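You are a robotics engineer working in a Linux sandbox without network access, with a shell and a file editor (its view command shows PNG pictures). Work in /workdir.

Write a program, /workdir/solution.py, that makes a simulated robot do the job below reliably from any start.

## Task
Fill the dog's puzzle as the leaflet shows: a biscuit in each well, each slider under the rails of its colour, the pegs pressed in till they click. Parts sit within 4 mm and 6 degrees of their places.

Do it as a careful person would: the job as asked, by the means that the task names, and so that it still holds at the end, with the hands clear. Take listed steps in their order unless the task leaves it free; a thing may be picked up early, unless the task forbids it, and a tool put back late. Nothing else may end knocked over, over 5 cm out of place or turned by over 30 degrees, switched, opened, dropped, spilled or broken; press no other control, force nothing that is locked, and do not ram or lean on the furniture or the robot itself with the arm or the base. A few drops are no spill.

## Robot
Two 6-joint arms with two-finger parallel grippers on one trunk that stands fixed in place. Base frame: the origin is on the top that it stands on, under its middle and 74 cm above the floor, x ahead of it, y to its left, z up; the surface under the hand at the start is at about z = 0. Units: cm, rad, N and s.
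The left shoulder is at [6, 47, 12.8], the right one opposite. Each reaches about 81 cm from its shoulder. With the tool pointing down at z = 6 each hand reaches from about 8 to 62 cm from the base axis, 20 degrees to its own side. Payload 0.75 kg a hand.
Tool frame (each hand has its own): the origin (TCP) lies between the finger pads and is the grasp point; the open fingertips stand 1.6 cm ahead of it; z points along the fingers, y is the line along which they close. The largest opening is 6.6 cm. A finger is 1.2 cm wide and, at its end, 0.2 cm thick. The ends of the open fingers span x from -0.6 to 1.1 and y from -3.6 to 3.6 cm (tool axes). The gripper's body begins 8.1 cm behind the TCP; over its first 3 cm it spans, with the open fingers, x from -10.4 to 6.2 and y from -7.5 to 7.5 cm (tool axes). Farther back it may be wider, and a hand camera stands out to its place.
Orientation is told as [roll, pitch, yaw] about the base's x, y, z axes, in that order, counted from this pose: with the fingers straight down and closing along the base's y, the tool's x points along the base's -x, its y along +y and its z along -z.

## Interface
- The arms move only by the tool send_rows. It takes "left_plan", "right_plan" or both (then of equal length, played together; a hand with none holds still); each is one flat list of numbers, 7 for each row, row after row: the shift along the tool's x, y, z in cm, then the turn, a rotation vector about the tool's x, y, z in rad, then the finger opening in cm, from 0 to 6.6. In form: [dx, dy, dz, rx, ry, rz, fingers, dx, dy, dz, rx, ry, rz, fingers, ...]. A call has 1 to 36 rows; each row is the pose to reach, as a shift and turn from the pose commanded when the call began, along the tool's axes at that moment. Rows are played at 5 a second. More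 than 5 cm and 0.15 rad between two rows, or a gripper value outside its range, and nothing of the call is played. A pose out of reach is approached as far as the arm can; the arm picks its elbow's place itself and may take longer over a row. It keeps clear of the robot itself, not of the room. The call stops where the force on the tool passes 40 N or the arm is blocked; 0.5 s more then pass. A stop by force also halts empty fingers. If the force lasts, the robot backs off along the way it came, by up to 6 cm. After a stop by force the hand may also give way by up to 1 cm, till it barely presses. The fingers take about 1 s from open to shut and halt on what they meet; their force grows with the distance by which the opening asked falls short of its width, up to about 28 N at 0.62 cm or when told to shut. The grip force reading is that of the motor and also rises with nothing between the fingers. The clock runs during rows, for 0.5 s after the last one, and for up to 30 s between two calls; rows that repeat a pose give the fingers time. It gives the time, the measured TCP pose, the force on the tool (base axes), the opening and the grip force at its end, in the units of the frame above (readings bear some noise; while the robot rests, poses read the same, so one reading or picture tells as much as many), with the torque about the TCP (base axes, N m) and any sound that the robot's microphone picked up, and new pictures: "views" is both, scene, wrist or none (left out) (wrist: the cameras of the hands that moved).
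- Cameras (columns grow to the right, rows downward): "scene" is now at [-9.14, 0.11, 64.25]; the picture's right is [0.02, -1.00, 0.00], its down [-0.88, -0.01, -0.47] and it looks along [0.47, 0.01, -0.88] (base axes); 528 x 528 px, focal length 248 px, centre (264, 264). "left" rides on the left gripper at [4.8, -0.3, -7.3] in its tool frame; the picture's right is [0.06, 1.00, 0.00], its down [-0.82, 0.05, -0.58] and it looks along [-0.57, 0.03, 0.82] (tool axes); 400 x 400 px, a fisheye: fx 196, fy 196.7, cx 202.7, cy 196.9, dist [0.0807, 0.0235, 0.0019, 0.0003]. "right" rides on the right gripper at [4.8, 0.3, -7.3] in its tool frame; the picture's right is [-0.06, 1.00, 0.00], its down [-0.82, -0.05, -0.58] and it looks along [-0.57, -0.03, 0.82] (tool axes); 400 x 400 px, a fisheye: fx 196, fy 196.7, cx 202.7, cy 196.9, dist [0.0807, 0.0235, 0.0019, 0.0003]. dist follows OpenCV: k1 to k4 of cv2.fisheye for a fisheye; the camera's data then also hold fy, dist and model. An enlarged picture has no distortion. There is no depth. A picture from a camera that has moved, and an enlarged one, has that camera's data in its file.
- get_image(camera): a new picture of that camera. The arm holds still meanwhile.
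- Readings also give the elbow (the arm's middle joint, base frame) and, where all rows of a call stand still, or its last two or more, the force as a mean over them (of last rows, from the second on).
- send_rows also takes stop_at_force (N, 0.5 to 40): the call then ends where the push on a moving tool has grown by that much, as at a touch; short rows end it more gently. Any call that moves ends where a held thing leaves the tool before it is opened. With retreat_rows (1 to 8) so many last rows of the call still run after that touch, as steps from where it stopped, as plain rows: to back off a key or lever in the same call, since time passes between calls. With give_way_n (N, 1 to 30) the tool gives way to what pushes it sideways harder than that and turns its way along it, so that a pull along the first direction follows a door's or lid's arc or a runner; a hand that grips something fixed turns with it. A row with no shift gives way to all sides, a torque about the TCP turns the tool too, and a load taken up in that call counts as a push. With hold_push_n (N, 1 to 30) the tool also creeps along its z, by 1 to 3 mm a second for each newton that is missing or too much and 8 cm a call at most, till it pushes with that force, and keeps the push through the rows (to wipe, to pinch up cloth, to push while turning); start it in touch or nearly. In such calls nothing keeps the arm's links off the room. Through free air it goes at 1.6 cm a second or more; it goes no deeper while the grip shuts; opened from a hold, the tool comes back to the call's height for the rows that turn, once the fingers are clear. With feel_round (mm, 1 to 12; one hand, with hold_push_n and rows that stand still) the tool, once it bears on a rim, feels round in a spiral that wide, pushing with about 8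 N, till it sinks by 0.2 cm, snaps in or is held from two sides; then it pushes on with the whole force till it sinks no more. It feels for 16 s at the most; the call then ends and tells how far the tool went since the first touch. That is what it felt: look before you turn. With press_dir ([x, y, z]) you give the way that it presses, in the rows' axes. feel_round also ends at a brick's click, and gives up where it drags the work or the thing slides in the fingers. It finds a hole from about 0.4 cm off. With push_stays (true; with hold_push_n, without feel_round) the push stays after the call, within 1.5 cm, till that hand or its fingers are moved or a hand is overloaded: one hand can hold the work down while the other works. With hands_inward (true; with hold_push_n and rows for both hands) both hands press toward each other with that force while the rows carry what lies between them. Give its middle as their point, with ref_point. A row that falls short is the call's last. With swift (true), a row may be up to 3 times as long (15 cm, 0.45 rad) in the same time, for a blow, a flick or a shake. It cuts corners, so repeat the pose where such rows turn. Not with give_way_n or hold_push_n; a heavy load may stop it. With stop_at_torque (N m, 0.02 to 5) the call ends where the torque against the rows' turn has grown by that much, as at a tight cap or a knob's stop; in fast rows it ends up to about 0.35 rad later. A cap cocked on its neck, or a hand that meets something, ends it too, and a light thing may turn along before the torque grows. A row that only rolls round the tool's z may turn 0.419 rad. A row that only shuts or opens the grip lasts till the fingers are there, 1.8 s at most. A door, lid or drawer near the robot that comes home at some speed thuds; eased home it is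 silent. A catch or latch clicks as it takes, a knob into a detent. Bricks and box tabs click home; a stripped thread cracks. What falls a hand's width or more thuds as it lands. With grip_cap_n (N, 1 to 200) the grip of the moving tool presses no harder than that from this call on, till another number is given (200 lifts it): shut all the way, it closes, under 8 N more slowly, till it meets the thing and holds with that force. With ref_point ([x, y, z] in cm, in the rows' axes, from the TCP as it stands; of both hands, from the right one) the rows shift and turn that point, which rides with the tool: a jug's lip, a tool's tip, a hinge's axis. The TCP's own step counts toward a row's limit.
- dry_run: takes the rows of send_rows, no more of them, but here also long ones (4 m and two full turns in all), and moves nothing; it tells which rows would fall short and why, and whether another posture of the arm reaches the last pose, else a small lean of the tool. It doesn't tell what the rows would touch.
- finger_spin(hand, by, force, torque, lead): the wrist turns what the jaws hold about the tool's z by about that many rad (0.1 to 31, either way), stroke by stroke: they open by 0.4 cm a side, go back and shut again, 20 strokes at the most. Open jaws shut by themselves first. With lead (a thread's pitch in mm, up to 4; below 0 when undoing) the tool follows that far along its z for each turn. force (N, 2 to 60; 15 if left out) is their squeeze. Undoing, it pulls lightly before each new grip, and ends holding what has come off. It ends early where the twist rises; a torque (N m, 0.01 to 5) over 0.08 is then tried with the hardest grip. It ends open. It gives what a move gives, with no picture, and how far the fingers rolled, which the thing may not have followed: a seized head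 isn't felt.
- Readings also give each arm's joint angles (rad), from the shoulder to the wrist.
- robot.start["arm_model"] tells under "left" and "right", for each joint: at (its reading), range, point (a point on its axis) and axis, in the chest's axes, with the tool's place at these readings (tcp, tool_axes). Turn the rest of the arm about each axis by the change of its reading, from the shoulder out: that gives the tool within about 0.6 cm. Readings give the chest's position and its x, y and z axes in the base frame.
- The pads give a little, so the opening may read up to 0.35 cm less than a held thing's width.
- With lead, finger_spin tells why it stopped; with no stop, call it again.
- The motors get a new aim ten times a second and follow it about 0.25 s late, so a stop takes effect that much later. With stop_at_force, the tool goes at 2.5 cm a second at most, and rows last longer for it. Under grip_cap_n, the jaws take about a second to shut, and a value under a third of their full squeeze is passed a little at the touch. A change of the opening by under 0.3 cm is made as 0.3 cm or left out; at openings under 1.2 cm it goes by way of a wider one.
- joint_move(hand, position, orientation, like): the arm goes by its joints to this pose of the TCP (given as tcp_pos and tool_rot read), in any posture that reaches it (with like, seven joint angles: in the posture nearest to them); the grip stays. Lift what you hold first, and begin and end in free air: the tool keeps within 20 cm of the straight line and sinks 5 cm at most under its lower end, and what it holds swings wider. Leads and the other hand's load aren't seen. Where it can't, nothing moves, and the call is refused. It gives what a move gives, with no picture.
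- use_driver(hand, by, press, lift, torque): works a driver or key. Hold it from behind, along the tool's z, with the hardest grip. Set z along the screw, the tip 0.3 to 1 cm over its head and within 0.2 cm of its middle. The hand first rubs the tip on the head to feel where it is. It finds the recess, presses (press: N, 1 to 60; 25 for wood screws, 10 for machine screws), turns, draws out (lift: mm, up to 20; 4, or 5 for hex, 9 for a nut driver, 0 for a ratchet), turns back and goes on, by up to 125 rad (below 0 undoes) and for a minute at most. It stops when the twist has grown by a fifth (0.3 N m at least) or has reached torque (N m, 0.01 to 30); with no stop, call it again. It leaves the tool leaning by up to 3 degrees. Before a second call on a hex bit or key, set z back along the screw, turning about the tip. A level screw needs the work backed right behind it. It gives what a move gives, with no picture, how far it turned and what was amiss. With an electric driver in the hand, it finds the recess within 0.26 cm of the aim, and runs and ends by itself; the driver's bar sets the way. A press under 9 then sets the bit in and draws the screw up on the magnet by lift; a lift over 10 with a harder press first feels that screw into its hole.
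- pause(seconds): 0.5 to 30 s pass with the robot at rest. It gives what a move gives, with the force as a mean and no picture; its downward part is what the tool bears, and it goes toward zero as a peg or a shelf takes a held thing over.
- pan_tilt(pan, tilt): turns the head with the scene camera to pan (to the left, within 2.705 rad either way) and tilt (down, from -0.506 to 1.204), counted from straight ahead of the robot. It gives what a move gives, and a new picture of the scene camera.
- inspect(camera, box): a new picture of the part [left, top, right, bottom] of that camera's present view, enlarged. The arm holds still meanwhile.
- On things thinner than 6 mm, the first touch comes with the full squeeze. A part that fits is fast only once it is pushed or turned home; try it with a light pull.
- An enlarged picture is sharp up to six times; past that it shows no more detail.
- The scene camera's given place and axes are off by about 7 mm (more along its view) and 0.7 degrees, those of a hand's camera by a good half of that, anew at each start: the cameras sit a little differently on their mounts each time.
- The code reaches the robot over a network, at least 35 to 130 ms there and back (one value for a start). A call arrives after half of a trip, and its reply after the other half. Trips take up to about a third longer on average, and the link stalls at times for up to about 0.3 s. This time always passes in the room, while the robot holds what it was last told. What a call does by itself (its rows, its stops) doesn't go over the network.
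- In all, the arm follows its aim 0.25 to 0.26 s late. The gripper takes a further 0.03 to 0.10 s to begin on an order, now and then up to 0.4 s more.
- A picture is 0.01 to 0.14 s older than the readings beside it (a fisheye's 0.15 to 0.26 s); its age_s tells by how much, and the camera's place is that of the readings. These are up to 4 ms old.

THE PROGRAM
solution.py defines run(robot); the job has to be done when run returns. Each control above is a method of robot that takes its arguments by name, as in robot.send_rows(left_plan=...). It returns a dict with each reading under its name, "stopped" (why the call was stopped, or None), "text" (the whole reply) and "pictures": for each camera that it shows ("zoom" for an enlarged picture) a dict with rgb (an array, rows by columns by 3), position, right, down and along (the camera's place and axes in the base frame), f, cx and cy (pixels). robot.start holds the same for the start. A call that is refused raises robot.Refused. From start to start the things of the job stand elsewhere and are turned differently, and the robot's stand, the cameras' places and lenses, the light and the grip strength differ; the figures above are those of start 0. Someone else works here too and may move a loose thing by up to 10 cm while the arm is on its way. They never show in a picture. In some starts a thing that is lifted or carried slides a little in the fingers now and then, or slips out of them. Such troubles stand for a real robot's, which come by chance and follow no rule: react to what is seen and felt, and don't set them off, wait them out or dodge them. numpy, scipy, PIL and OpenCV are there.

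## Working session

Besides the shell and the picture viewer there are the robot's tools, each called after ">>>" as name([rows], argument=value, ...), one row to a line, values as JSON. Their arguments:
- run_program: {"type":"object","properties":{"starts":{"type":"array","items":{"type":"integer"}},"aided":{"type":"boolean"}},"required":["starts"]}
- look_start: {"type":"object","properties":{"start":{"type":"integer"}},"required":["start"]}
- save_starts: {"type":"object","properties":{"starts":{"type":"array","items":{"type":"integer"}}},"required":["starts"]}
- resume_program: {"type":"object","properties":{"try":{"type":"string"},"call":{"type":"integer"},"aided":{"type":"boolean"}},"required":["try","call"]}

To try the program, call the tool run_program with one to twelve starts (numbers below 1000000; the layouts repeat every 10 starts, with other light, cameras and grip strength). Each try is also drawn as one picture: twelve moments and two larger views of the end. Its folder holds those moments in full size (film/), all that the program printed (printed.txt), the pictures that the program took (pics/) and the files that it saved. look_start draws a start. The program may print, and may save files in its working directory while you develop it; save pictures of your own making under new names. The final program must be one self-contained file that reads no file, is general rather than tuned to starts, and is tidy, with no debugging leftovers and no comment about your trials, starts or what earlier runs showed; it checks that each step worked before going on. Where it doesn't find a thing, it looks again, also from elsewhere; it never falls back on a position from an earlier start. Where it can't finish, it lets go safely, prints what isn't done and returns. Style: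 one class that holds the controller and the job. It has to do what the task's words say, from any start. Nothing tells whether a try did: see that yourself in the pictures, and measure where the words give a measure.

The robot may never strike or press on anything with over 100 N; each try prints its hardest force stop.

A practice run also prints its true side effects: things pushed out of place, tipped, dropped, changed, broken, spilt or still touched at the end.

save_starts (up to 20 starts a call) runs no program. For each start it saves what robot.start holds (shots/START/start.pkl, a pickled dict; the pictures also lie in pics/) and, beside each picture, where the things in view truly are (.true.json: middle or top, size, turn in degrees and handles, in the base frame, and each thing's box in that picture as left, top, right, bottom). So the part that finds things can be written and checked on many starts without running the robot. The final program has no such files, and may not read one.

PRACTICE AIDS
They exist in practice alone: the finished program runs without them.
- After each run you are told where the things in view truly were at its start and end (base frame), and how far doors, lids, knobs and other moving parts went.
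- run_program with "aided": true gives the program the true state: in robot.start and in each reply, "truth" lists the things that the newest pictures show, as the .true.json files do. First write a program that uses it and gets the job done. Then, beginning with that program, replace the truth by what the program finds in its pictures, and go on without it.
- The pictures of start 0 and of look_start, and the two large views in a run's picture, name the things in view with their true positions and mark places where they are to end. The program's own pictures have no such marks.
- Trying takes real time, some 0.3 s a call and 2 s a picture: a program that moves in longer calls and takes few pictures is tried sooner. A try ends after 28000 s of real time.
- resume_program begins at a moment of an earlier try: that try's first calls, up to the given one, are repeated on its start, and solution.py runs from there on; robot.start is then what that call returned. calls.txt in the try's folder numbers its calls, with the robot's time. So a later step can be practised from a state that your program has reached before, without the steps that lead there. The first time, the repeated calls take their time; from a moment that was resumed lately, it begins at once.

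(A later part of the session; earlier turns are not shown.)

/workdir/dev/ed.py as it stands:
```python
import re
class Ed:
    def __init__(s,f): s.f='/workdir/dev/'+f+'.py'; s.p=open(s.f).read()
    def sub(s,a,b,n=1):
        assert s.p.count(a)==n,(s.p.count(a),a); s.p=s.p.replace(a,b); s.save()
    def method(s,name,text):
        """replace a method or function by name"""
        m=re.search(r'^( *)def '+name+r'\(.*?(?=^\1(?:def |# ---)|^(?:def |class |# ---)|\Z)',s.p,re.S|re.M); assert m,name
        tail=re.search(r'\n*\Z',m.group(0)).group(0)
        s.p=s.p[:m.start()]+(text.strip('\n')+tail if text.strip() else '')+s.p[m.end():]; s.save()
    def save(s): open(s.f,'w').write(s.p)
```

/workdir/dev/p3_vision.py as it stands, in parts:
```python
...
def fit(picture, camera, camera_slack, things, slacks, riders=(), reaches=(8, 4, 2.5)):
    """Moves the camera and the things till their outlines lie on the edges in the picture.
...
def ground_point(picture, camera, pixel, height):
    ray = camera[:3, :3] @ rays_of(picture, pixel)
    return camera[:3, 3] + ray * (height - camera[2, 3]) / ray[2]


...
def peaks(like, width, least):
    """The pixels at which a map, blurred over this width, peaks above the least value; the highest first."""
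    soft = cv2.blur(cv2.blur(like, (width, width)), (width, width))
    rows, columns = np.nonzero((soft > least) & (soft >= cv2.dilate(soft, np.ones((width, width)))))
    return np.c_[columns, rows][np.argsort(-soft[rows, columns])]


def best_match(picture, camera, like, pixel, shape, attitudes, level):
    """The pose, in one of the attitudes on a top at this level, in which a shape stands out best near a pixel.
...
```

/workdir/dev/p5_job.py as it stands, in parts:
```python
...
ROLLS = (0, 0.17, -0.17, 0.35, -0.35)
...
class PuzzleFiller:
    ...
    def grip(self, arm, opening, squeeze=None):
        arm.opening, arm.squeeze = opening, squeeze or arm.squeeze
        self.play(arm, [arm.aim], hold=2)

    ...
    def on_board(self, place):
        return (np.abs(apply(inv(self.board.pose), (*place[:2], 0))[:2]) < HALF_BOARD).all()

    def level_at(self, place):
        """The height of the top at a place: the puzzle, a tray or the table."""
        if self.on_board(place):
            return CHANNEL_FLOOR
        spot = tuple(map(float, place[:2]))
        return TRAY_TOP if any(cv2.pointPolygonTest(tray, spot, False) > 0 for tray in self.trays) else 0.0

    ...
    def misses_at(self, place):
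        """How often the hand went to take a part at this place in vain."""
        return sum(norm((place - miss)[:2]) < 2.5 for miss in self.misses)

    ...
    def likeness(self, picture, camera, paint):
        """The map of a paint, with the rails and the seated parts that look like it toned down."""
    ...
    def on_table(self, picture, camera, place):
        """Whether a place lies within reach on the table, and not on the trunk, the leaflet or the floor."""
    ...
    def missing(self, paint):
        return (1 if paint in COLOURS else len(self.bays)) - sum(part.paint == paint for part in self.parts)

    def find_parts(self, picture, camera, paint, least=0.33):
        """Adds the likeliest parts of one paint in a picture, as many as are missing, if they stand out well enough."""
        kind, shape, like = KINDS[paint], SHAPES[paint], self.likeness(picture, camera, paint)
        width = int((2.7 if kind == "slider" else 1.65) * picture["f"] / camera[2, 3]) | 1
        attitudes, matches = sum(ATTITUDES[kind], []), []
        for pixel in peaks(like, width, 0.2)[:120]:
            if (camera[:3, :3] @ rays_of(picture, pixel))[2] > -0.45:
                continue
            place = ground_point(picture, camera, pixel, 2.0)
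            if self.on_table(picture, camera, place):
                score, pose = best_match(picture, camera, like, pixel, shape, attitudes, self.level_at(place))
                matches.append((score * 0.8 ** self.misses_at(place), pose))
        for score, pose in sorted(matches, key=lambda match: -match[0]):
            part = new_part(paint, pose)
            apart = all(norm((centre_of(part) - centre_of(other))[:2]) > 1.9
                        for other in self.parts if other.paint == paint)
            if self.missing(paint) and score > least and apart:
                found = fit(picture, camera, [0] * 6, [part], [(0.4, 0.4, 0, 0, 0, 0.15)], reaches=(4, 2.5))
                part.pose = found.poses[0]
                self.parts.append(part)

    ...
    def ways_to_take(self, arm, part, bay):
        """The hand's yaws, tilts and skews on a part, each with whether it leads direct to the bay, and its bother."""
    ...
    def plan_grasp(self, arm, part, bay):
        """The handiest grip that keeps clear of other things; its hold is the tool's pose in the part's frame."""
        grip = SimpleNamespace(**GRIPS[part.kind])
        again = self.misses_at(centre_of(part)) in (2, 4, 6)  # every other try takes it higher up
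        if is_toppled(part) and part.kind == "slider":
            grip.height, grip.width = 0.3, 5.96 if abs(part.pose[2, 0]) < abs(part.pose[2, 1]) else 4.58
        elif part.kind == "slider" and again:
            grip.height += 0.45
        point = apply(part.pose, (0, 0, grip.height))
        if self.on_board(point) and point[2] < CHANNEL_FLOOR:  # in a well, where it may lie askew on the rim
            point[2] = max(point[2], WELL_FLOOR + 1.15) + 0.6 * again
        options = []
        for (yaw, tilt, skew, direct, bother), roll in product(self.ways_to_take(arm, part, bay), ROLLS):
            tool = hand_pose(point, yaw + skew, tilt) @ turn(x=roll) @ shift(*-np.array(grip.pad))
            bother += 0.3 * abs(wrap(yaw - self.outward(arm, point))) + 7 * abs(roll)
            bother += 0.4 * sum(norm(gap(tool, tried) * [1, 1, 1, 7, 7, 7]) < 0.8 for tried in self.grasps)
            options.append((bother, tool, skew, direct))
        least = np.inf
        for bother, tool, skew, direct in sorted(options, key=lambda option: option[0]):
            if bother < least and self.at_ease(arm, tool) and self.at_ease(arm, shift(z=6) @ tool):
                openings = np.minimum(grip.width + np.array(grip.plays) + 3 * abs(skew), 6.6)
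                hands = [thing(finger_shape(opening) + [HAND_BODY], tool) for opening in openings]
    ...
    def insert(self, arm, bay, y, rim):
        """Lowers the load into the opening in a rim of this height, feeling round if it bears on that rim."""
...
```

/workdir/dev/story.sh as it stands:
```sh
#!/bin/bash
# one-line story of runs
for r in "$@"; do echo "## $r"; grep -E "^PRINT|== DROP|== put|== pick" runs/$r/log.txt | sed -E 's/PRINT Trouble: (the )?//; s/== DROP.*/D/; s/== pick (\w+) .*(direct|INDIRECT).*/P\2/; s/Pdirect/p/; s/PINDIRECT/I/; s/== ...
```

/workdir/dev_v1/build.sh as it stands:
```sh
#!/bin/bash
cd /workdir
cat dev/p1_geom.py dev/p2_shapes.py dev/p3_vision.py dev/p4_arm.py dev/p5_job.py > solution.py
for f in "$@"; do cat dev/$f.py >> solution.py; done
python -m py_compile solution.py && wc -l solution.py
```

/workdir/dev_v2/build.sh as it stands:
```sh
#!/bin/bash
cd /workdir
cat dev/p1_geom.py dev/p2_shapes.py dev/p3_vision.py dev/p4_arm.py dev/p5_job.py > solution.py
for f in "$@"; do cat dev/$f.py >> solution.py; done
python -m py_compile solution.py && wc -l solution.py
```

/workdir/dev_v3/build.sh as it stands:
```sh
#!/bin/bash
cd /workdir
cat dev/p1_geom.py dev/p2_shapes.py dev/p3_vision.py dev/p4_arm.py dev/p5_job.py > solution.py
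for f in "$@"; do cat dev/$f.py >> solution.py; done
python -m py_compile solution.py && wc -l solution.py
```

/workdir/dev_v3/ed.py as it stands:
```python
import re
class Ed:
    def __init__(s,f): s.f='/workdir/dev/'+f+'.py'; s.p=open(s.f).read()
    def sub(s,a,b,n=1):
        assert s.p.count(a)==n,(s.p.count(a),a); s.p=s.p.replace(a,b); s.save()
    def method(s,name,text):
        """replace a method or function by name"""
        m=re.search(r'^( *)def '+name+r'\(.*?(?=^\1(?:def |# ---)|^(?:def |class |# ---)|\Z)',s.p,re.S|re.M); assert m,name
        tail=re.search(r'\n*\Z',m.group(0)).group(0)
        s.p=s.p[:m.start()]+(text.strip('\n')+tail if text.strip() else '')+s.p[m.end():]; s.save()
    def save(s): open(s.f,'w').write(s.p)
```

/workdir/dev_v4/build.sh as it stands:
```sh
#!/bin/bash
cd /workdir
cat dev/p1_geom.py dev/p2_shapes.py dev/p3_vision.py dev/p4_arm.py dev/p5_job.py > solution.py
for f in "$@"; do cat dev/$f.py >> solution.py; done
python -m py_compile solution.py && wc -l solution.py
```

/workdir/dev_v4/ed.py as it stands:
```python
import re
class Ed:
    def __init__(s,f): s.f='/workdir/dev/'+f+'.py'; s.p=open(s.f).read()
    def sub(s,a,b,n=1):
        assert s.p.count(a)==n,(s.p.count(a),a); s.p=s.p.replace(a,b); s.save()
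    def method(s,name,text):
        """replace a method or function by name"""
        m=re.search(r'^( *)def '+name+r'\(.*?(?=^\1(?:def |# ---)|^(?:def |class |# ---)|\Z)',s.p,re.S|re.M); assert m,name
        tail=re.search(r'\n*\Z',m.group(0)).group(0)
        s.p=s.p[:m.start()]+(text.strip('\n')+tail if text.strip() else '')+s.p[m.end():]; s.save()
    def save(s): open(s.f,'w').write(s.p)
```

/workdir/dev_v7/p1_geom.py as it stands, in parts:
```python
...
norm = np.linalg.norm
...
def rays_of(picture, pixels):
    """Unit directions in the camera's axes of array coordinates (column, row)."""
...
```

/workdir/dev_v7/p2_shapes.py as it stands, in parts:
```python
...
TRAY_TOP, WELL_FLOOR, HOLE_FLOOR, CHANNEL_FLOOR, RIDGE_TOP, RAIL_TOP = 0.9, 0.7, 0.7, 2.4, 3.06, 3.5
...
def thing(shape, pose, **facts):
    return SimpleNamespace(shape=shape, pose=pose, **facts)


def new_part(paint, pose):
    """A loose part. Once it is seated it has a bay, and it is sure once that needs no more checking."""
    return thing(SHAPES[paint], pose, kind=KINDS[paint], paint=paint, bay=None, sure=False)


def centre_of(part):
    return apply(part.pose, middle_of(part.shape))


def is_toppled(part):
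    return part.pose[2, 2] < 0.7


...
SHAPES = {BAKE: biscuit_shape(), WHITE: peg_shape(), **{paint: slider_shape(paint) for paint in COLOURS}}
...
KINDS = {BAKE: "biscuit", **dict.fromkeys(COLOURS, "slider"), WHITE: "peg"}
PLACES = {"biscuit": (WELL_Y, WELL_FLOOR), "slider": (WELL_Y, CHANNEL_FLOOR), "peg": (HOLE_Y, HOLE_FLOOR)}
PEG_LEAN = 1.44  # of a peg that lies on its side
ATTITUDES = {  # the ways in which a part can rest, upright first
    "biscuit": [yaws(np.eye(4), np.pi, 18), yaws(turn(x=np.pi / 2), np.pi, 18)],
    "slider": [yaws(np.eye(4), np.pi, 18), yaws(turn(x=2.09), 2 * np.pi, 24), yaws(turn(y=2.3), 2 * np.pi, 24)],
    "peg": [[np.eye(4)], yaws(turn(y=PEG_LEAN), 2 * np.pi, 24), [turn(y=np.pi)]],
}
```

View /tmp/m.png

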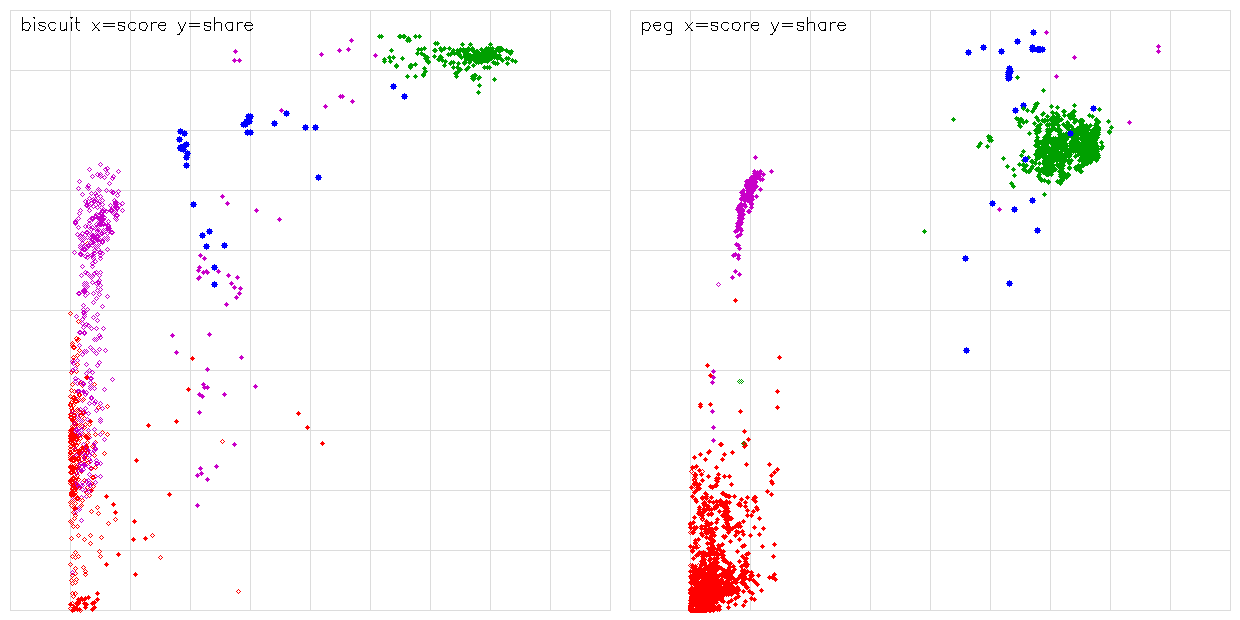

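```bash
cd /workdir && python - <<'EOF'
import sys; sys.path.insert(0,'/workdir/dev')
from ed import Ed
e=Ed('p5_job')
e.method('find_parts','''
    def find_parts(self, picture, camera, paint, least=0.33):
        """Adds the likeliest parts of one paint in a picture, as many as are missing, if they stand out well enough."""
        kind, shape, like = KINDS[paint], SHAPES[paint], self.likeness(picture, camera, paint)
        width = int((2.7 if kind == "slider" else 1.65) * picture["f"] / camera[2, 3]) | 1
        attitudes, matches = sum(ATTITUDES[kind], []), []
        for pixel in peaks(like, width, 0.12)[:120]:
            place, steep = ground_point(picture, camera, pixel, 2.0), camera[2, :3] @ rays_of(picture, pixel) < -0.45
            if steep and self.on_table(picture, camera, place):
                score, pose = best_match(picture, camera, like, pixel, shape, attitudes, self.level_at(place))
                found = fit(picture, camera, [0] * 6, [thing(shape, pose)], [(0.4, 0.4, 0, 0, 0, 0.15)], (), (4, 2.5))
                if not self.on_board(place):  # a plain outline makes up for a faint colour
                    score += max(0, found.share[0] - 0.5)
                matches.append((score * 0.8 ** self.misses_at(place), new_part(paint, found.poses[0])))
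        for score, part in sorted(matches, key=lambda match: -match[0]):
            apart = all(norm((centre_of(part) - centre_of(other))[:2]) > 1.9
                        for other in self.parts if other.paint == paint)
            if self.missing(paint) and score > least and apart:
                self.parts.append(part)
''')
e.sub('''        if self.on_board(point) and point[2] < CHANNEL_FLOOR:  # in a well, where it may lie askew on the rim
            point[2] = max(point[2], WELL_FLOOR + 1.15) + 0.6 * again
        options = []
        for (yaw, tilt, skew, direct, bother), roll in product(self.ways_to_take(arm, part, bay), ROLLS):
''','''        ways = self.ways_to_take(arm, part, bay)
        if again and is_toppled(part) and part.kind == "biscuit":  # it may lean on a wall, so it is taken by its ends
            grip.width, ways = BISCUIT_LENGTH, [(yaw + np.pi / 2, *rest) for yaw, *rest in ways]
        if self.on_board(point) and point[2] < CHANNEL_FLOOR:  # in a well, where it may lie askew on the rim
            point[2] = max(point[2], WELL_FLOOR + 1.15) + 0.6 * again
        options = []
        for (yaw, tilt, skew, direct, bother), roll in product(ways, ROLLS):
''')
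e=Ed('p2_shapes')
e.sub('PEG_LEAN = 1.44','BISCUIT_LENGTH = 4.19\nPEG_LEAN = 1.44')
EOF
sed -i 's/^DROPS = .*/DROPS = dict(biscuit=0)/' dev/xdrop.py; dev/build.sh devrun xdrop; grep -n "^6[0-9]\b\|^7[0-5]\b" runs/033_start104/calls.txt | cut -c1-120; head -3 runs/033_start104/calls.txt | cut -c1-120
for r in 106 107; do grep -E "^(PRINT|survey|== DROP|== pick|look)|identify|FALLEN" runs/033_start$r/log.txt | grep -B4 -A1 "isn't where it was" | cut -c1-250; echo; done
```

```text
1705 solution.py
60:60 98.9 s get_image
61:61 100.2 s send_rows
62:62 101.2 s send_rows
63:63 102.5 s send_rows
64:64 104.5 s send_rows
65:65 106.1 s send_rows
66:66 110.6 s send_rows
67:67 111.8 s send_rows
68:68 115.0 s send_rows
69:69 116.1 s send_rows
70:70 121.6 s send_rows
71:71 122.4 s joint_move
72:72 122.5 s inspect
73:73 122.5 s inspect
74:74 122.6 s inspect
75:75 127.0 s send_rows
1 5.5 s send_rows
2 6.3 s joint_move
3 9.5 s send_rows
look 56 #255 left corr [-0.16  0.06  0.11] [0.  0.2 0.3] all 0.57/180 brd 0.57 | slider 0.27 at [-8.7  23.67  1.88] yaw -25.8 lean [ 41.9 -16.4] TOPPLED [ 0.73 -0.29  0.62] | est-true [0.51 0.29 1.31] z [0.0, 3.0] tyaw -34 tilt 0
  identify slider 0.96 at [-8.25 23.12  0.04] yaw -34.2 lean [-0.3 -1.3] | est-true [-0.15  0.14  0.03] z [0.0, 3.0] tyaw -34 tilt 0
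== pick slider t=406.4 #256 direct z-axis [-0.11 -0.23 -0.97] y-axis [ 0.91 -0.42 -0.  ] open 4.20 room 5.46
look 57 #258 left corr [0. 0. 0.] [0. 0. 0.] all 0.00/0 brd 0.00 | slider 0.59 at [-8.32 22.95 -0.04] yaw -34.2 lean [-0.2 -1.3] | est-true [-0.21 -0.04 -0.04] z [0.0, 3.0] tyaw -34 tilt 0
PRINT Trouble: the slider isn't where it was
survey 58 #263 board [20.6  -0.24] 9.1 wall 61.25 seated 6 s1 [-8. 23.  0.] | s3 [13.8 30.   0.9] | p [  1.7 -32.6   0.9] | p [  4.  -25.    0.9] | p [ 10.2 -26.9   0.9] | p [  7.9 -34.5   0.9]
look 59 #265 left corr [ 0.06 -0.13  0.03] [ 0.2 -0.2 -0.1] all 0.62/207 brd 0.62 | slider 0.97 at [-8.12 23.02 -0.02] yaw -34.8 lean [0.3 0.1] | est-true [-0.    0.08 -0.02] z [0.0, 3.0] tyaw -34 tilt 0
== pick slider t=426.7 #266 direct z-axis [-0.18 -0.38 -0.91] y-axis [ 0.9  -0.43  0.  ] open 4.20 room 5.67
look 60 #268 left corr [0. 0. 0.] [0. 0. 0.] all 0.19/5 brd 0.19 | slider 0.43 at [-8.19 22.91  0.05] yaw -34.0 lean [ 0.2 -0.2] | est-true [-0.07 -0.04  0.05] z [0.0, 3.0] tyaw -34 tilt 0
PRINT Trouble: the slider isn't where it was
survey 61 #273 board [20.6  -0.24] 9.1 wall 61.25 seated 6 s1 [-8. 23.  0.] | s3 [13.8 30.   0.9] | p [  1.7 -32.6   0.9] | p [  4.  -25.    0.9] | p [ 10.2 -26.9   0.9] | p [  7.9 -34.5   0.9]
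look 62 #275 left corr [ 0.07 -0.09 -0.06] [-0.  -0.  -0.1] all 0.48/89 brd 0.48 | slider 0.97 at [-8.1  22.96 -0.07] yaw -34.5 lean [-0.1 -0. ] | est-true [ 0.01  0.   -0.07] z [0.0, 3.0] tyaw -34 tilt 0
== pick slider t=448.4 #276 direct z-axis [-0.11 -0.23 -0.97] y-axis [ 0.9  -0.43  0.  ] open 4.20 room 5.33
look 63 #278 left corr [0. 0. 0.] [0. 0. 0.] all 0.00/0 brd 0.00 | slider 0.60 at [-8.18 22.81 -0.1 ] yaw -34.1 lean [-0.6 -0.9] | est-true [-0.09 -0.16 -0.1 ] z [0.0, 3.0] tyaw -34 tilt 0
PRINT Trouble: the slider isn't where it was
survey 64 #283 board [20.6  -0.24] 9.1 wall 61.25 seated 6 s1 [-8. 23.  0.] | s3 [13.8 30.   0.9] | p [  1.7 -32.6   0.9] | p [  4.  -25.    0.9] | p [ 10.2 -26.9   0.9] | p [  7.9 -34.5   0.9]

look 13 #57 right corr [ 0.03 -0.01 -0.01] [0.1 0.  0. ] all 0.75/523 brd 0.75 | biscuit 0.92 at [-3.96  3.47  0.7 ] yaw -0.0 lean [0. 0.] | est-true [ 0.04 -0.03 -0.06] z [0.7, 2.0] tyaw 0 tilt 0
look 14 #59 right corr [-0.    0.08 -0.13] [-0.1 -0.2 -0. ] all 0.73/145 brd 0.63 | biscuit 0.93 at [ -5.36 -30.21   0.84] yaw 89.5 lean [ 0.  -0.1] | est-true [ 0.04 -0.01 -0.12] z [0.9, 2.2] tyaw -90 tilt 0
== pick biscuit t=93.1 #60 direct z-axis [ 0. -0. -1.] y-axis [ 0.01  1.   -0.  ] open 2.16 room 1.91
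look 15 #62 right corr [-0.01 -0.02  0.12] [-0.1 -0.1 -0. ] all 0.65/64 brd 0.00 | biscuit 0.00 at [ -5.36 -30.21   0.84] yaw 89.5 lean [ 0.  -0.1] | est-true [ 0.44  4.89 -0.12] z [0.9, 2.2] tyaw 80 tilt 0
PRINT Trouble: the biscuit isn't where it was
survey 16 #67 board [25.67  2.07] 0.0 wall 61.75 seated 2 b [ -5.9 -35.1   0.9] | b [  0.5 -29.1   0.9] | s0 [-5.2 20.2  0.9] | s1 [-5.2 29.8  0.9] | s2 [ 3.8 20.2  0.9] | s3 [ 3.9 29.8  0.9] | p [  2.9 -24.5   0.9] | p [  2.1 -32.4   0.9] | p [  9.3
```

```bash
cd /workdir && python -c "
import cv2,numpy as np
cv2.imwrite('/tmp/m.png',np.hstack([cv2.imread('runs/033_start106/look057.jpg'),cv2.imread('runs/033_start106/look060.jpg'),cv2.imread('runs/033_start104/look017b.jpg')]))"
```

```text
(no output)
```

View /tmp/m.png

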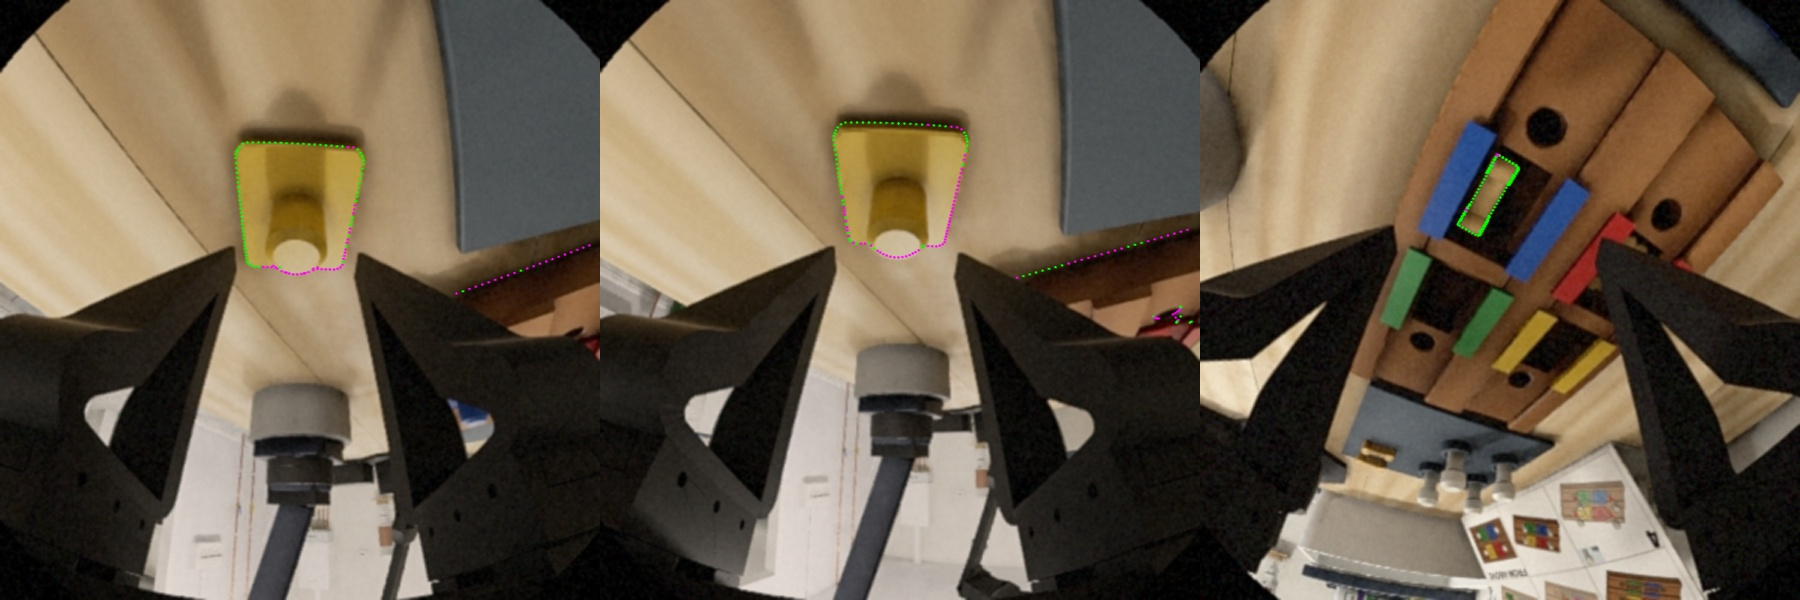

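>>> resume_program(try="033_start104", call=71, aided=true)

```text
start 104: the program crashed; ended at 122 s after 0 calls; force stops 0; side effects: none; picture: runs/034_start104/film.png
truly, at the start (base frame, cm): dog puzzle board middle [25.3, -0.1, 1.7], turned -95.0 degrees; bone biscuit middle [21.3, -20.1, 1.6], turned -1.0 degrees; red slider middle [20.0, 21.9, 2.4], turned -90.0 degrees; bone biscuit middle [20.7, -25.0, 1.6], turned -11.0 degrees; yellow slider middle [20.0, 31.5, 2.4], turned -90.0 degrees; bone biscuit middle [20.2, -29.9, 1.6], turned -1.0 degrees; blue slider middle [29.0, 21.9, 2.4], turned -90.0 degrees; bone biscuit middle [19.7, -34.7, 1.6], turned -11.0 degrees; green slider middle [29.0, 31.5, 2.4], turned -90.0 degrees; locking peg middle [28.7, -24.2, 3.5], turned -96.0 degrees; locking peg middle [27.8, -32.2, 3.5], turned -96.0 degrees; locking peg middle [35.1, -24.9, 3.5], turned -96.0 degrees; locking peg middle [34.3, -32.9, 3.5], turned -96.0 degrees; biscuit board middle [27.2, -28.1, 1.1], turned -96.0 degrees; slider board middle [24.5, 26.7, 0.5], turned -90.0 degrees; leaflet middle [52.9, -39.1, 13.3], turned -97.0 degrees
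truly, at the end (base frame, cm): dog puzzle board middle [25.3, -0.1, 1.7], turned -95.0 degrees; bone biscuit middle [29.5, 3.1, 1.4], turned 84.0 degrees; red slider middle [20.0, 21.9, 2.4], turned -90.0 degrees; bone biscuit middle [20.8, 3.7, 1.7], turned 85.0 degrees; yellow slider middle [20.0, 31.5, 2.4], turned -90.0 degrees; bone biscuit middle [20.2, -29.9, 1.6], turned -1.0 degrees; blue slider middle [29.0, 21.9, 2.4], turned -90.0 degrees; bone biscuit middle [19.7, -34.7, 1.6], turned -11.0 degrees; green slider middle [29.0, 31.5, 2.4], turned -90.0 degrees; locking peg middle [28.7, -24.2, 3.5], turned -96.0 degrees; locking peg middle [27.8, -32.2, 3.5], turned -96.0 degrees; locking peg middle [35.1, -24.9, 3.5], turned -96.0 degrees; locking peg middle [34.3, -32.9, 3.5], turned -96.0 degrees; biscuit board middle [27.2, -28.1, 1.1], turned -96.0 degrees; leaflet middle [52.9, -39.1, 13.3], turned -97.0 degrees; slider board middle [24.5, 26.7, 0.5], turned -90.0 degrees
Traceback (most recent call last):
  File "solution.py", line 1697, in run
    spy = Spy(robot); t0 = time.time(); s = Dropper(spy)
                                            ~~~~~~~^^^^^
  File "solution.py", line 670, in __init__
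    self.scene = robot.start["pictures"]["scene"]
                 ~~~~~~~~~~~~~~~~~~~~~~~^^^^^^^^^
KeyError: 'scene'
```

```bash
cd /workdir && python - <<'EOF'
import sys; sys.path.insert(0,'/workdir/dev')
from ed import Ed
e=Ed('p5_job')
e.sub('max(0.4, 0.65 * share)','max(0.4, 0.55 * share)')
e=Ed('devrun')
e.sub("""s.calls = []; s.pics = 0
""","""s.calls = []; s.pics = 0; s.fill()
    def fill(s):
        if 'scene' not in (s.start.get('pictures') or {}): s.start = dict(s.start, pictures=s.get_image(camera='scene')['pictures'])
""")
EOF
dev/build.sh devrun xdrop
```

```text
1707 solution.py
```

>>> resume_program(try="033_start104", call=71, aided=true)

```text
start 104: the program crashed; ended at 122 s after 1 calls; force stops 0; side effects: none; picture: runs/035_start104/film.png
truly, at the start (base frame, cm): dog puzzle board middle [25.3, -0.1, 1.7], turned -95.0 degrees; bone biscuit middle [21.3, -20.1, 1.6], turned -1.0 degrees; red slider middle [20.0, 21.9, 2.4], turned -90.0 degrees; bone biscuit middle [20.7, -25.0, 1.6], turned -11.0 degrees; yellow slider middle [20.0, 31.5, 2.4], turned -90.0 degrees; bone biscuit middle [20.2, -29.9, 1.6], turned -1.0 degrees; blue slider middle [29.0, 21.9, 2.4], turned -90.0 degrees; bone biscuit middle [19.7, -34.7, 1.6], turned -11.0 degrees; green slider middle [29.0, 31.5, 2.4], turned -90.0 degrees; locking peg middle [28.7, -24.2, 3.5], turned -96.0 degrees; locking peg middle [27.8, -32.2, 3.5], turned -96.0 degrees; locking peg middle [35.1, -24.9, 3.5], turned -96.0 degrees; locking peg middle [34.3, -32.9, 3.5], turned -96.0 degrees; biscuit board middle [27.2, -28.1, 1.1], turned -96.0 degrees; slider board middle [24.5, 26.7, 0.5], turned -90.0 degrees; leaflet middle [52.9, -39.1, 13.3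], turned -97.0 degrees
truly, at the end (base frame, cm): dog puzzle board middle [25.3, -0.1, 1.7], turned -95.0 degrees; bone biscuit middle [29.5, 3.1, 1.4], turned 84.0 degrees; red slider middle [20.0, 21.9, 2.4], turned -90.0 degrees; bone biscuit middle [20.8, 3.7, 1.7], turned 85.0 degrees; yellow slider middle [20.0, 31.5, 2.4], turned -90.0 degrees; bone biscuit middle [20.2, -29.9, 1.6], turned -1.0 degrees; blue slider middle [29.0, 21.9, 2.4], turned -90.0 degrees; bone biscuit middle [19.7, -34.7, 1.6], turned -11.0 degrees; green slider middle [29.0, 31.5, 2.4], turned -90.0 degrees; locking peg middle [28.7, -24.2, 3.5], turned -96.0 degrees; locking peg middle [27.8, -32.2, 3.5], turned -96.0 degrees; locking peg middle [35.1, -24.9, 3.5], turned -96.0 degrees; locking peg middle [34.3, -32.9, 3.5], turned -96.0 degrees; biscuit board middle [27.2, -28.1, 1.1], turned -96.0 degrees; leaflet middle [52.9, -39.1, 13.3], turned -97.0 degrees; slider board middle [24.5, 26.7, 0.5], turned -90.0 degrees
Traceback (most recent call last):
  File "solution.py", line 1700, in run
    s.rng = np.random.default_rng(int(abs(robot.start['pictures']['scene']['position'][0]) * 1e4) + SEED); s.count = {}
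                                          ~~~~~~~~~~~~~~~~~~~~~~~^^^^^^^^^
KeyError: 'scene'
```

```bash
cd /workdir && sed -i "s/int(abs(robot.start\['pictures'\]/int(abs(spy.start['pictures']/" dev/xdrop.py && dev/build.sh devrun xdrop
```

```text
1707 solution.py
```

>>> resume_program(try="033_start104", call=71, aided=true)

```text
start 104: the program ran to its end; ended at 504 s after 200 calls; force stops 0; side effects: none; picture: runs/036_start104/film.png
truly, at the start (base frame, cm): dog puzzle board middle [25.3, -0.1, 1.7], turned -95.0 degrees; bone biscuit middle [21.3, -20.1, 1.6], turned -1.0 degrees; red slider middle [20.0, 21.9, 2.4], turned -90.0 degrees; bone biscuit middle [20.7, -25.0, 1.6], turned -11.0 degrees; yellow slider middle [20.0, 31.5, 2.4], turned -90.0 degrees; bone biscuit middle [20.2, -29.9, 1.6], turned -1.0 degrees; blue slider middle [29.0, 21.9, 2.4], turned -90.0 degrees; bone biscuit middle [19.7, -34.7, 1.6], turned -11.0 degrees; green slider middle [29.0, 31.5, 2.4], turned -90.0 degrees; locking peg middle [28.7, -24.2, 3.5], turned -96.0 degrees; locking peg middle [27.8, -32.2, 3.5], turned -96.0 degrees; locking peg middle [35.1, -24.9, 3.5], turned -96.0 degrees; locking peg middle [34.3, -32.9, 3.5], turned -96.0 degrees; biscuit board middle [27.2, -28.1, 1.1], turned -96.0 degrees; slider board middle [24.5, 26.7, 0.5], turned -90.0 degrees; leaflet middle [52.9, -39.1, 13.3], turned -97.0 degrees
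truly, at the end (base frame, cm): dog puzzle board middle [25.1, 0.0, 1.7], turned -95.0 degrees; bone biscuit middle [29.3, 3.2, 1.4], turned 84.0 degrees; red slider middle [20.0, 21.9, 2.4], turned -90.0 degrees; bone biscuit middle [21.2, 3.6, 1.4], turned 84.0 degrees; yellow slider middle [20.0, 31.5, 2.4], turned -90.0 degrees; bone biscuit middle [28.7, -3.8, 1.4], turned 85.0 degrees; blue slider middle [29.0, 21.9, 2.4], turned -90.0 degrees; bone biscuit middle [20.8, -3.3, 1.4], turned 86.0 degrees; green slider middle [29.0, 31.5, 2.4], turned -90.0 degrees; locking peg middle [28.7, -24.2, 3.5], turned -96.0 degrees; locking peg middle [27.8, -32.2, 3.5], turned -96.0 degrees; locking peg middle [35.1, -24.9, 3.5], turned -96.0 degrees; locking peg middle [34.3, -32.9, 3.5], turned -96.0 degrees; biscuit board middle [27.2, -28.1, 1.1], turned -96.0 degrees; leaflet middle [52.9, -39.1, 13.3], turned -97.0 degrees; slider board middle [24.5, 26.7, 0.5], turned -90.0 degrees
The puzzle is filled.
```

```bash
cd /workdir && dev/story.sh 036_start104; grep -E "^(PRINT|== |look)|identify|grip|press" runs/036_start104/log.txt | sed -n '1,75p' | cut -c1-250
```

```text
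## 036_start104
I;fingers didn't get the biscuit;I;fingers didn't get the biscuit;I;fingers didn't get the biscuit;I;fingers didn't get the biscuit;I;fingers didn't get the biscuit;I;put;slip;p;fingers didn't get the biscuit;p;p;PRINT The puzzle is filled.;
  grip [6.6] -> 6.6 0.0
look 2 #13 left corr [ 1.2  -0.2   0.08] [-0.1  2.7 -1.6] all 0.75/378 brd 0.74
look 3 #15 left corr [0.09 0.03 0.24] [ 0.1 -0.1 -0.3] all 0.71/468 brd 0.71
look 4 #17 left corr [ 0.02 -0.06 -0.01] [-0.2 -0.   0.1] all 0.69/553 brd 0.69 | biscuit 0.77 at [3.91 3.51 0.7 ] yaw -0.9 lean [0. 0.] | est-true [ 0.   -0.04 -0.06] z [0.7, 2.0] tyaw -1 tilt 0
look 5 #19 left corr [-0.04  0.02 -0.09] [ 0.1 -0.5 -0. ] all 0.78/535 brd 0.78 | biscuit 0.47 at [-4.73  3.3   0.7 ] yaw 1.0 lean [0. 0.] | est-true [ 0.09 -0.1  -0.36] z [0.7, 2.7] tyaw 0 tilt 90
  identify biscuit 0.96 at [-5.37  3.29  1.81] yaw -6.4 lean [57.1 -0.1] TOPPLED [ 1.   -0.    0.07] | est-true [ 0.08 -0.11  0.16] z [0.7, 2.7] tyaw 0 tilt 90
== pick biscuit t=145.8 #21 INDIRECT z-axis [-0.17  0.02 -0.99] y-axis [ 0.98 -0.1  -0.17] open 1.61 room -0.17
look 6 #23 left corr [ 0.08 -0.    0.06] [0.2 0.6 0.1] all 0.78/311 brd 0.78 | biscuit 0.75 at [-5.63  3.19  1.8 ] yaw -5.5 lean [57.1  1.9] TOPPLED [1.   0.03 0.07] | est-true [-0.18 -0.19  0.15] z [0.7, 2.7] tyaw 0 tilt 90
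  press 0 -> [-4.33  2.88  3.96] yaw 19.0 lean [-9.4 -1.6] TOPPLED [-0.16 -0.03 -0.99] F [-2.1  5.6  6.1] w 1.61
  grip [0. 6.] -> 0.0 19.0
PRINT Trouble: the fingers didn't get the biscuit
  grip [0.5] -> 0.6 0.1
look 8 #35 left corr [-0.09  0.01 -0.08] [-0.3 -0.6  0. ] all 0.77/536 brd 0.78 | biscuit 0.61 at [-4.71  3.31  0.7 ] yaw -4.1 lean [0. 0.] | est-true [ 0.09  0.02 -0.36] z [0.7, 2.7] tyaw 0 tilt 90
  identify biscuit 0.93 at [-5.42  3.33  2.17] yaw -3.5 lean [56.5 -0.5] TOPPLED [ 0.99 -0.01  0.16] | est-true [0.02 0.03 0.57] z [0.7, 2.7] tyaw 0 tilt 90
== pick biscuit t=187.8 #36 INDIRECT z-axis [ 0. -0. -1.] y-axis [0.11 0.99 0.  ] open 4.64 room 0.05
look 9 #38 left corr [0.04 0.   0.06] [-0.  -0.  -0.1] all 0.88/442 brd 0.88 | biscuit 0.95 at [-5.43  3.31  1.71] yaw -3.8 lean [56.6 -0.8] TOPPLED [ 0.99 -0.01  0.15] | est-true [0.01 0.01 0.1 ] z [0.7, 2.7] tyaw 0 tilt 90
  press 0 -> [-4.05  3.11  4.75] yaw 1.4 lean [-0.8 -0.8] TOPPLED [-0.01 -0.01 -1.  ] F [-2.2  6.7  5.1] w 4.77
  grip [0. 6.] -> 0.0 15.5
PRINT Trouble: the fingers didn't get the biscuit
  grip [0.5] -> 0.6 0.1
look 11 #50 left corr [-0.03  0.   -0.02] [0.2 0.1 0. ] all 0.76/508 brd 0.76 | biscuit 0.00 at [-4.   3.6  0.7] yaw 0.0 lean [0. 0.] | est-true [ 0.8   0.31 -0.36] z [0.7, 2.7] tyaw 0 tilt 90
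  identify biscuit 0.85 at [-5.45  3.37  2.81] yaw -6.3 lean [57.3 -0.6] TOPPLED [ 1.   -0.01 -0.02] | est-true [-0.    0.07  1.09] z [0.7, 2.7] tyaw 0 tilt 90
== pick biscuit t=221.1 #52 INDIRECT z-axis [-0.17  0.02 -0.99] y-axis [ 0.98 -0.09 -0.17] open 1.61 room 0.11
look 12 #54 left corr [ 0.07 -0.05  0.1 ] [0.3 0.4 0.1] all 0.82/318 brd 0.82 | biscuit 0.73 at [-5.49  3.37  2.78] yaw -6.5 lean [57.2 -0.1] TOPPLED [ 1.   -0.   -0.06] | est-true [-0.04  0.08  1.04] z [0.7, 2.7] tyaw 0 tilt 90
  grip [0. 6.] -> 0.0 15.9
PRINT Trouble: the fingers didn't get the biscuit
  grip [0.5] -> 0.59 0.1
look 14 #65 left corr [-0.05  0.03 -0.1 ] [-0.3 -0.5 -0.1] all 0.80/539 brd 0.80 | biscuit 0.42 at [-4.77  3.28  0.7 ] yaw 0.3 lean [0. 0.] | est-true [ 0.03 -0.02 -0.36] z [0.7, 2.7] tyaw 0 tilt 90
  identify biscuit 0.95 at [-5.43  3.3   2.02] yaw -5.8 lean [57.  -0.1] TOPPLED [ 1.   -0.    0.09] | est-true [0.01 0.01 0.38] z [0.7, 2.7] tyaw 0 tilt 90
== pick biscuit t=254.5 #67 INDIRECT z-axis [-0.  0. -1.] y-axis [-0.09 -1.   -0.  ] open 4.64 room -0.06
look 15 #69 left corr [ 0.08 -0.03  0.15] [0.1 0.4 0.1] all 0.81/455 brd 0.81 | biscuit 0.56 at [-5.85  3.33  1.81] yaw -6.8 lean [57.  -0.8] TOPPLED [ 1.   -0.01  0.09] | est-true [-0.4   0.03  0.17] z [0.7, 2.7] tyaw 0 tilt 90
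  press 0 -> [-5.28  3.14  4.83] yaw -77.2 lean [ 0.1 -0.6] TOPPLED [ 0.   -0.01 -1.  ] F [-0.9  6.2  5.4] w 4.79
  grip [0. 6.] -> 0.0 10.9
PRINT Trouble: the fingers didn't get the biscuit
  grip [0.5] -> 0.6 0.0
look 17 #83 left corr [-0.1   0.03 -0.18] [-0.3 -0.4 -0. ] all 0.76/536 brd 0.76 | biscuit 0.65 at [-4.76  3.38  0.7 ] yaw -3.6 lean [0. 0.] | est-true [ 0.06 -0.01 -0.36] z [0.7, 2.7] tyaw 0 tilt 90
  identify biscuit 0.93 at [-5.53  3.43  2.48] yaw -1.9 lean [56.7  0. ] TOPPLED [0.99 0.   0.14] | est-true [-0.08  0.04  0.87] z [0.7, 2.7] tyaw 0 tilt 90
== pick biscuit t=303.7 #85 INDIRECT z-axis [-0.01 -0.09 -1.  ] y-axis [ 1.   -0.09  0.  ] open 2.16 room -0.16
look 18 #87 left corr [ 0.04 -0.    0.07] [ 0.2  0.4 -0.1] all 0.85/369 brd 0.85 | biscuit 0.62 at [-5.52  3.35  2.48] yaw -1.4 lean [56.8  0.4] TOPPLED [0.99 0.01 0.14] | est-true [-0.07 -0.04  0.86] z [0.7, 2.7] tyaw 0 tilt 90
  press 0 -> [-4.29  3.07  4.43] yaw 9.7 lean [ 0.5 -5.7] TOPPLED [ 0.01 -0.1  -1.  ] F [0.4 1.7 3.3] w 2.1
  grip [0. 6.] -> 0.0 0.1
PRINT Trouble: the fingers didn't get the biscuit
  grip [0.5] -> 0.4 0.0
look 20 #99 left corr [-0.04 -0.02 -0.03] [-0.  -0.1 -0. ] all 0.76/505 brd 0.76 | biscuit 0.32 at [-4.   3.6  0.7] yaw 0.0 lean [0. 0.] | est-true [ 0.81  0.21 -0.36] z [0.7, 2.7] tyaw 0 tilt 90
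  identify biscuit 0.83 at [-5.45  3.43  2.82] yaw -5.8 lean [57.3  0.2] TOPPLED [1. 0. 0.] | est-true [0.01 0.04 1.12] z [0.7, 2.7] tyaw 0 tilt 90
== pick biscuit t=341.5 #102 INDIRECT z-axis [ 0.  0. -1.] y-axis [ 0.08  1.   -0.  ] open 4.64 room 0.09
look 21 #104 left corr [ 0.07 -0.03  0.13] [-0.3 -0.4 -0. ] all 0.86/445 brd 0.86 | biscuit 0.92 at [-5.64  3.45  2.13] yaw -10.1 lean [57.2 -3.2] TOPPLED [ 1.   -0.06 -0.  ] | est-true [-0.19  0.02  0.43] z [0.7, 2.7] tyaw 0 tilt 90
  press 0 -> [-4.36  3.36  4.15] yaw 59.6 lean [-0.4 -1.2] TOPPLED [-0.01 -0.02 -1.  ] F [-0.8  2.4  3.8] w 4.66
  grip [0. 6.] -> 3.95 6.6
== put down
PRINT Trouble: the biscuit slipped out of the fingers
  grip [1.49] -> 1.48 0.1
look 23 #119 left corr [-0.05  0.05 -0.12] [ 0.3  0.3 -0.1] all 0.75/532 brd 0.75 | biscuit 0.83 at [-4.33  3.37  0.7 ] yaw -0.9 lean [0. 0.] | est-true [-0.03  0.14 -0.06] z [0.7, 2.0] tyaw -1 tilt 0
== pick biscuit t=380.3 #121 direct z-axis [-0. -0. -1.] y-axis [ 1.  -0.1  0. ] open 1.61 room -0.04
look 24 #123 left corr [ 0.05 -0.02  0.05] [0.2 0.3 0.1] all 0.83/449 brd 0.83 | biscuit 0.75 at [-4.37  3.35  0.7 ] yaw -2.0 lean [0. 0.] | est-true [-0.07  0.12 -0.06] z [0.7, 2.0] tyaw -1 tilt 0
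  grip [0. 6.] -> 0.0 6.7
PRINT Trouble: the fingers didn't get the biscuit
  grip [0.5] -> 0.6 0.0
look 26 #136 left corr [-0.06  0.03 -0.07] [-0.2 -0.5 -0. ] all 0.81/539 brd 0.81 | biscuit 0.82 at [-4.21  3.38  0.7 ] yaw -1.2 lean [0. 0.] | est-true [-0.01  0.13 -0.06] z [0.7, 2.0] tyaw -1 tilt 0
  grip [6.6] -> 6.6 0.0
look 27 #143 right corr [ 1.34 -0.5   0.01] [-1.8 -3.3  3. ] all 0.80/368 brd 0.80
look 28 #145 right corr [-0.18 -0.01  0.1 ] [-0.2  0.3  0.4] all 0.75/465 brd 0.75
look 29 #147 right corr [0.03 0.05 0.06] [-0.1 -0.4 -0. ] all 0.80/126 brd 0.78 | biscuit 0.93 at [ -2.46 -30.09   0.84] yaw -86.6 lean [-0.1 -0.1] | est-true [-0.18  0.12 -0.12] z [0.9, 2.2] tyaw -86 tilt 0
== pick biscuit t=432.4 #148 direct z-axis [ 0. -0. -1.] y-axis [0.02 1.   0.  ] open 2.16 room 1.93
look 30 #150 right corr [-0.03  0.    0.05] [ 0.1  0.  -0.1] all 0.70/54 brd 0.00 | biscuit 0.97 at [ -2.46 -30.1    0.91] yaw -86.6 lean [-0.2 -0.3] | est-true [-0.19  0.11 -0.05] z [0.9, 2.2] tyaw -86 tilt 0
  grip [0. 6.] -> 1.14 5.8
look 31 #156 right corr [-0.02 -0.02 -0.07] [0.1 0.3 0.1] all 0.87/309 brd 0.87 | load 0.84 w=1.14 hand [0.29 0.   2.25] -0.2 at [ 4.07 -3.73  6.34] yaw -0.1 lean [0.4 0.3] | est-true [ 0.03  0.04 -0.12] z [6.4, 7.8] tyaw 0 tilt 1
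look 32 #162 right corr [-0.05 -0.02 -0.02] [-0.  -0.2 -0. ] all 0.87/314 brd 0.87 | load 0.86 w=1.14 hand [ 0.3  -0.    2.21] -0.3 at [ 3.98 -3.68  4.6 ] yaw 0.0 lean [-0.2  0.3] | est-true [-0.05 -0.02 -0.06] z [4.6, 6.0] tyaw 0 tilt 1
  grip [1.61] -> 1.63 0.0
look 33 #170 right corr [ 0.04  0.01 -0.01] [-0.1  0.1 -0. ] all 0.85/367 brd 0.85 | biscuit 0.92 at [ 3.94 -3.52  0.7 ] yaw 0.1 lean [0. 0.] | est-true [ 0.02 -0.05 -0.06] z [0.7, 2.0] tyaw 0 tilt 0
look 34 #172 right corr [ 0.03 -0.04  0.01] [-0.  -0.  -0.1] all 0.80/90 brd 0.86 | biscuit 0.93 at [ -2.63 -34.99   0.86] yaw 83.3 lean [ 0.  -0.3] | est-true [-0.27  0.04 -0.1 ] z [0.9, 2.2] tyaw 84 tilt 0
== pick biscuit t=468.8 #176 direct z-axis [-0.17  0.03 -0.98] y-axis [ 0.2   0.98 -0.  ] open 2.16 room 2.66
look 35 #178 right corr [0. 0. 0.] [0. 0. 0.] all 0.33/4 brd 0.00 | biscuit 0.97 at [ -2.59 -34.98   0.9 ] yaw 83.2 lean [-0.1 -0.5] | est-true [-0.24  0.05 -0.06] z [0.9, 2.2] tyaw 84 tilt 0
  grip [0. 6.] -> 1.16 4.8
look 36 #184 right corr [-0.1   0.05  0.01] [-0.  -0.5  0. ] all 0.87/341 brd 0.87 | load 0.95 w=1.16 hand [0.09 0.   2.2 ] -10.2 at [-4.02 -3.58  6.93] yaw -0.1 lean [-0.7  0.1] | est-true [-0.03  0.09 -0.13] z [7.0, 8.3] tyaw 0 tilt 0
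```

>>> resume_program(try="033_start5163", call=31, aided=true)

```text
start 5163: the program ran to its end; ended at 254 s after 197 calls; force stops 0; side effects: none; picture: runs/037_start5163/film.png
truly, at the start (base frame, cm): dog puzzle board middle [15.8, -1.0, 1.7], turned -88.0 degrees; bone biscuit middle [15.6, -20.2, 1.6], turned 5.0 degrees; red slider middle [15.0, 21.9, 2.4], turned -90.0 degrees; bone biscuit middle [15.6, -25.1, 1.6], turned -5.0 degrees; yellow slider middle [15.0, 31.5, 2.4], turned -90.0 degrees; bone biscuit middle [15.6, -30.0, 1.6], turned 5.0 degrees; blue slider middle [24.0, 21.9, 2.4], turned -90.0 degrees; bone biscuit middle [15.7, -34.9, 1.6], turned -5.0 degrees; green slider middle [24.0, 31.5, 2.4], turned -90.0 degrees; locking peg middle [23.4, -23.4, 3.5], turned -90.0 degrees; locking peg middle [23.4, -31.4, 3.5], turned -90.0 degrees; locking peg middle [29.9, -23.4, 3.5], turned -90.0 degrees; locking peg middle [29.9, -31.4, 3.5], turned -90.0 degrees; leaflet middle [45.2, -37.5, 13.3], turned -90.0 degrees; biscuit board middle [22.4, -27.4, 1.1], turned -90.0 degrees; slider board middle [19.5, 26.7, 0.5], turned -90.0 degrees
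truly, at the end (base frame, cm): dog puzzle board middle [15.8, -0.9, 1.7], turned -88.0 degrees; bone biscuit middle [19.6, 2.9, 1.4], turned 92.0 degrees; red slider middle [15.0, 21.9, 2.4], turned -90.0 degrees; bone biscuit middle [11.7, 2.5, 1.4], turned 92.0 degrees; yellow slider middle [15.0, 31.5, 2.4], turned -90.0 degrees; bone biscuit middle [19.9, -4.5, 1.4], turned 92.0 degrees; blue slider middle [24.0, 21.9, 2.4], turned -90.0 degrees; bone biscuit middle [11.9, -4.7, 1.4], turned 92.0 degrees; green slider middle [24.0, 31.5, 2.4], turned -90.0 degrees; locking peg middle [23.4, -23.4, 3.5], turned -90.0 degrees; locking peg middle [23.4, -31.4, 3.5], turned -90.0 degrees; locking peg middle [29.9, -23.4, 3.5], turned -90.0 degrees; locking peg middle [29.9, -31.4, 3.5], turned -90.0 degrees; leaflet middle [45.2, -37.5, 13.3], turned -90.0 degrees; biscuit board middle [22.4, -27.4, 1.1], turned -90.0 degrees; slider board middle [19.5, 26.7, 0.5], turned -90.0 degrees
The puzzle is filled.
```

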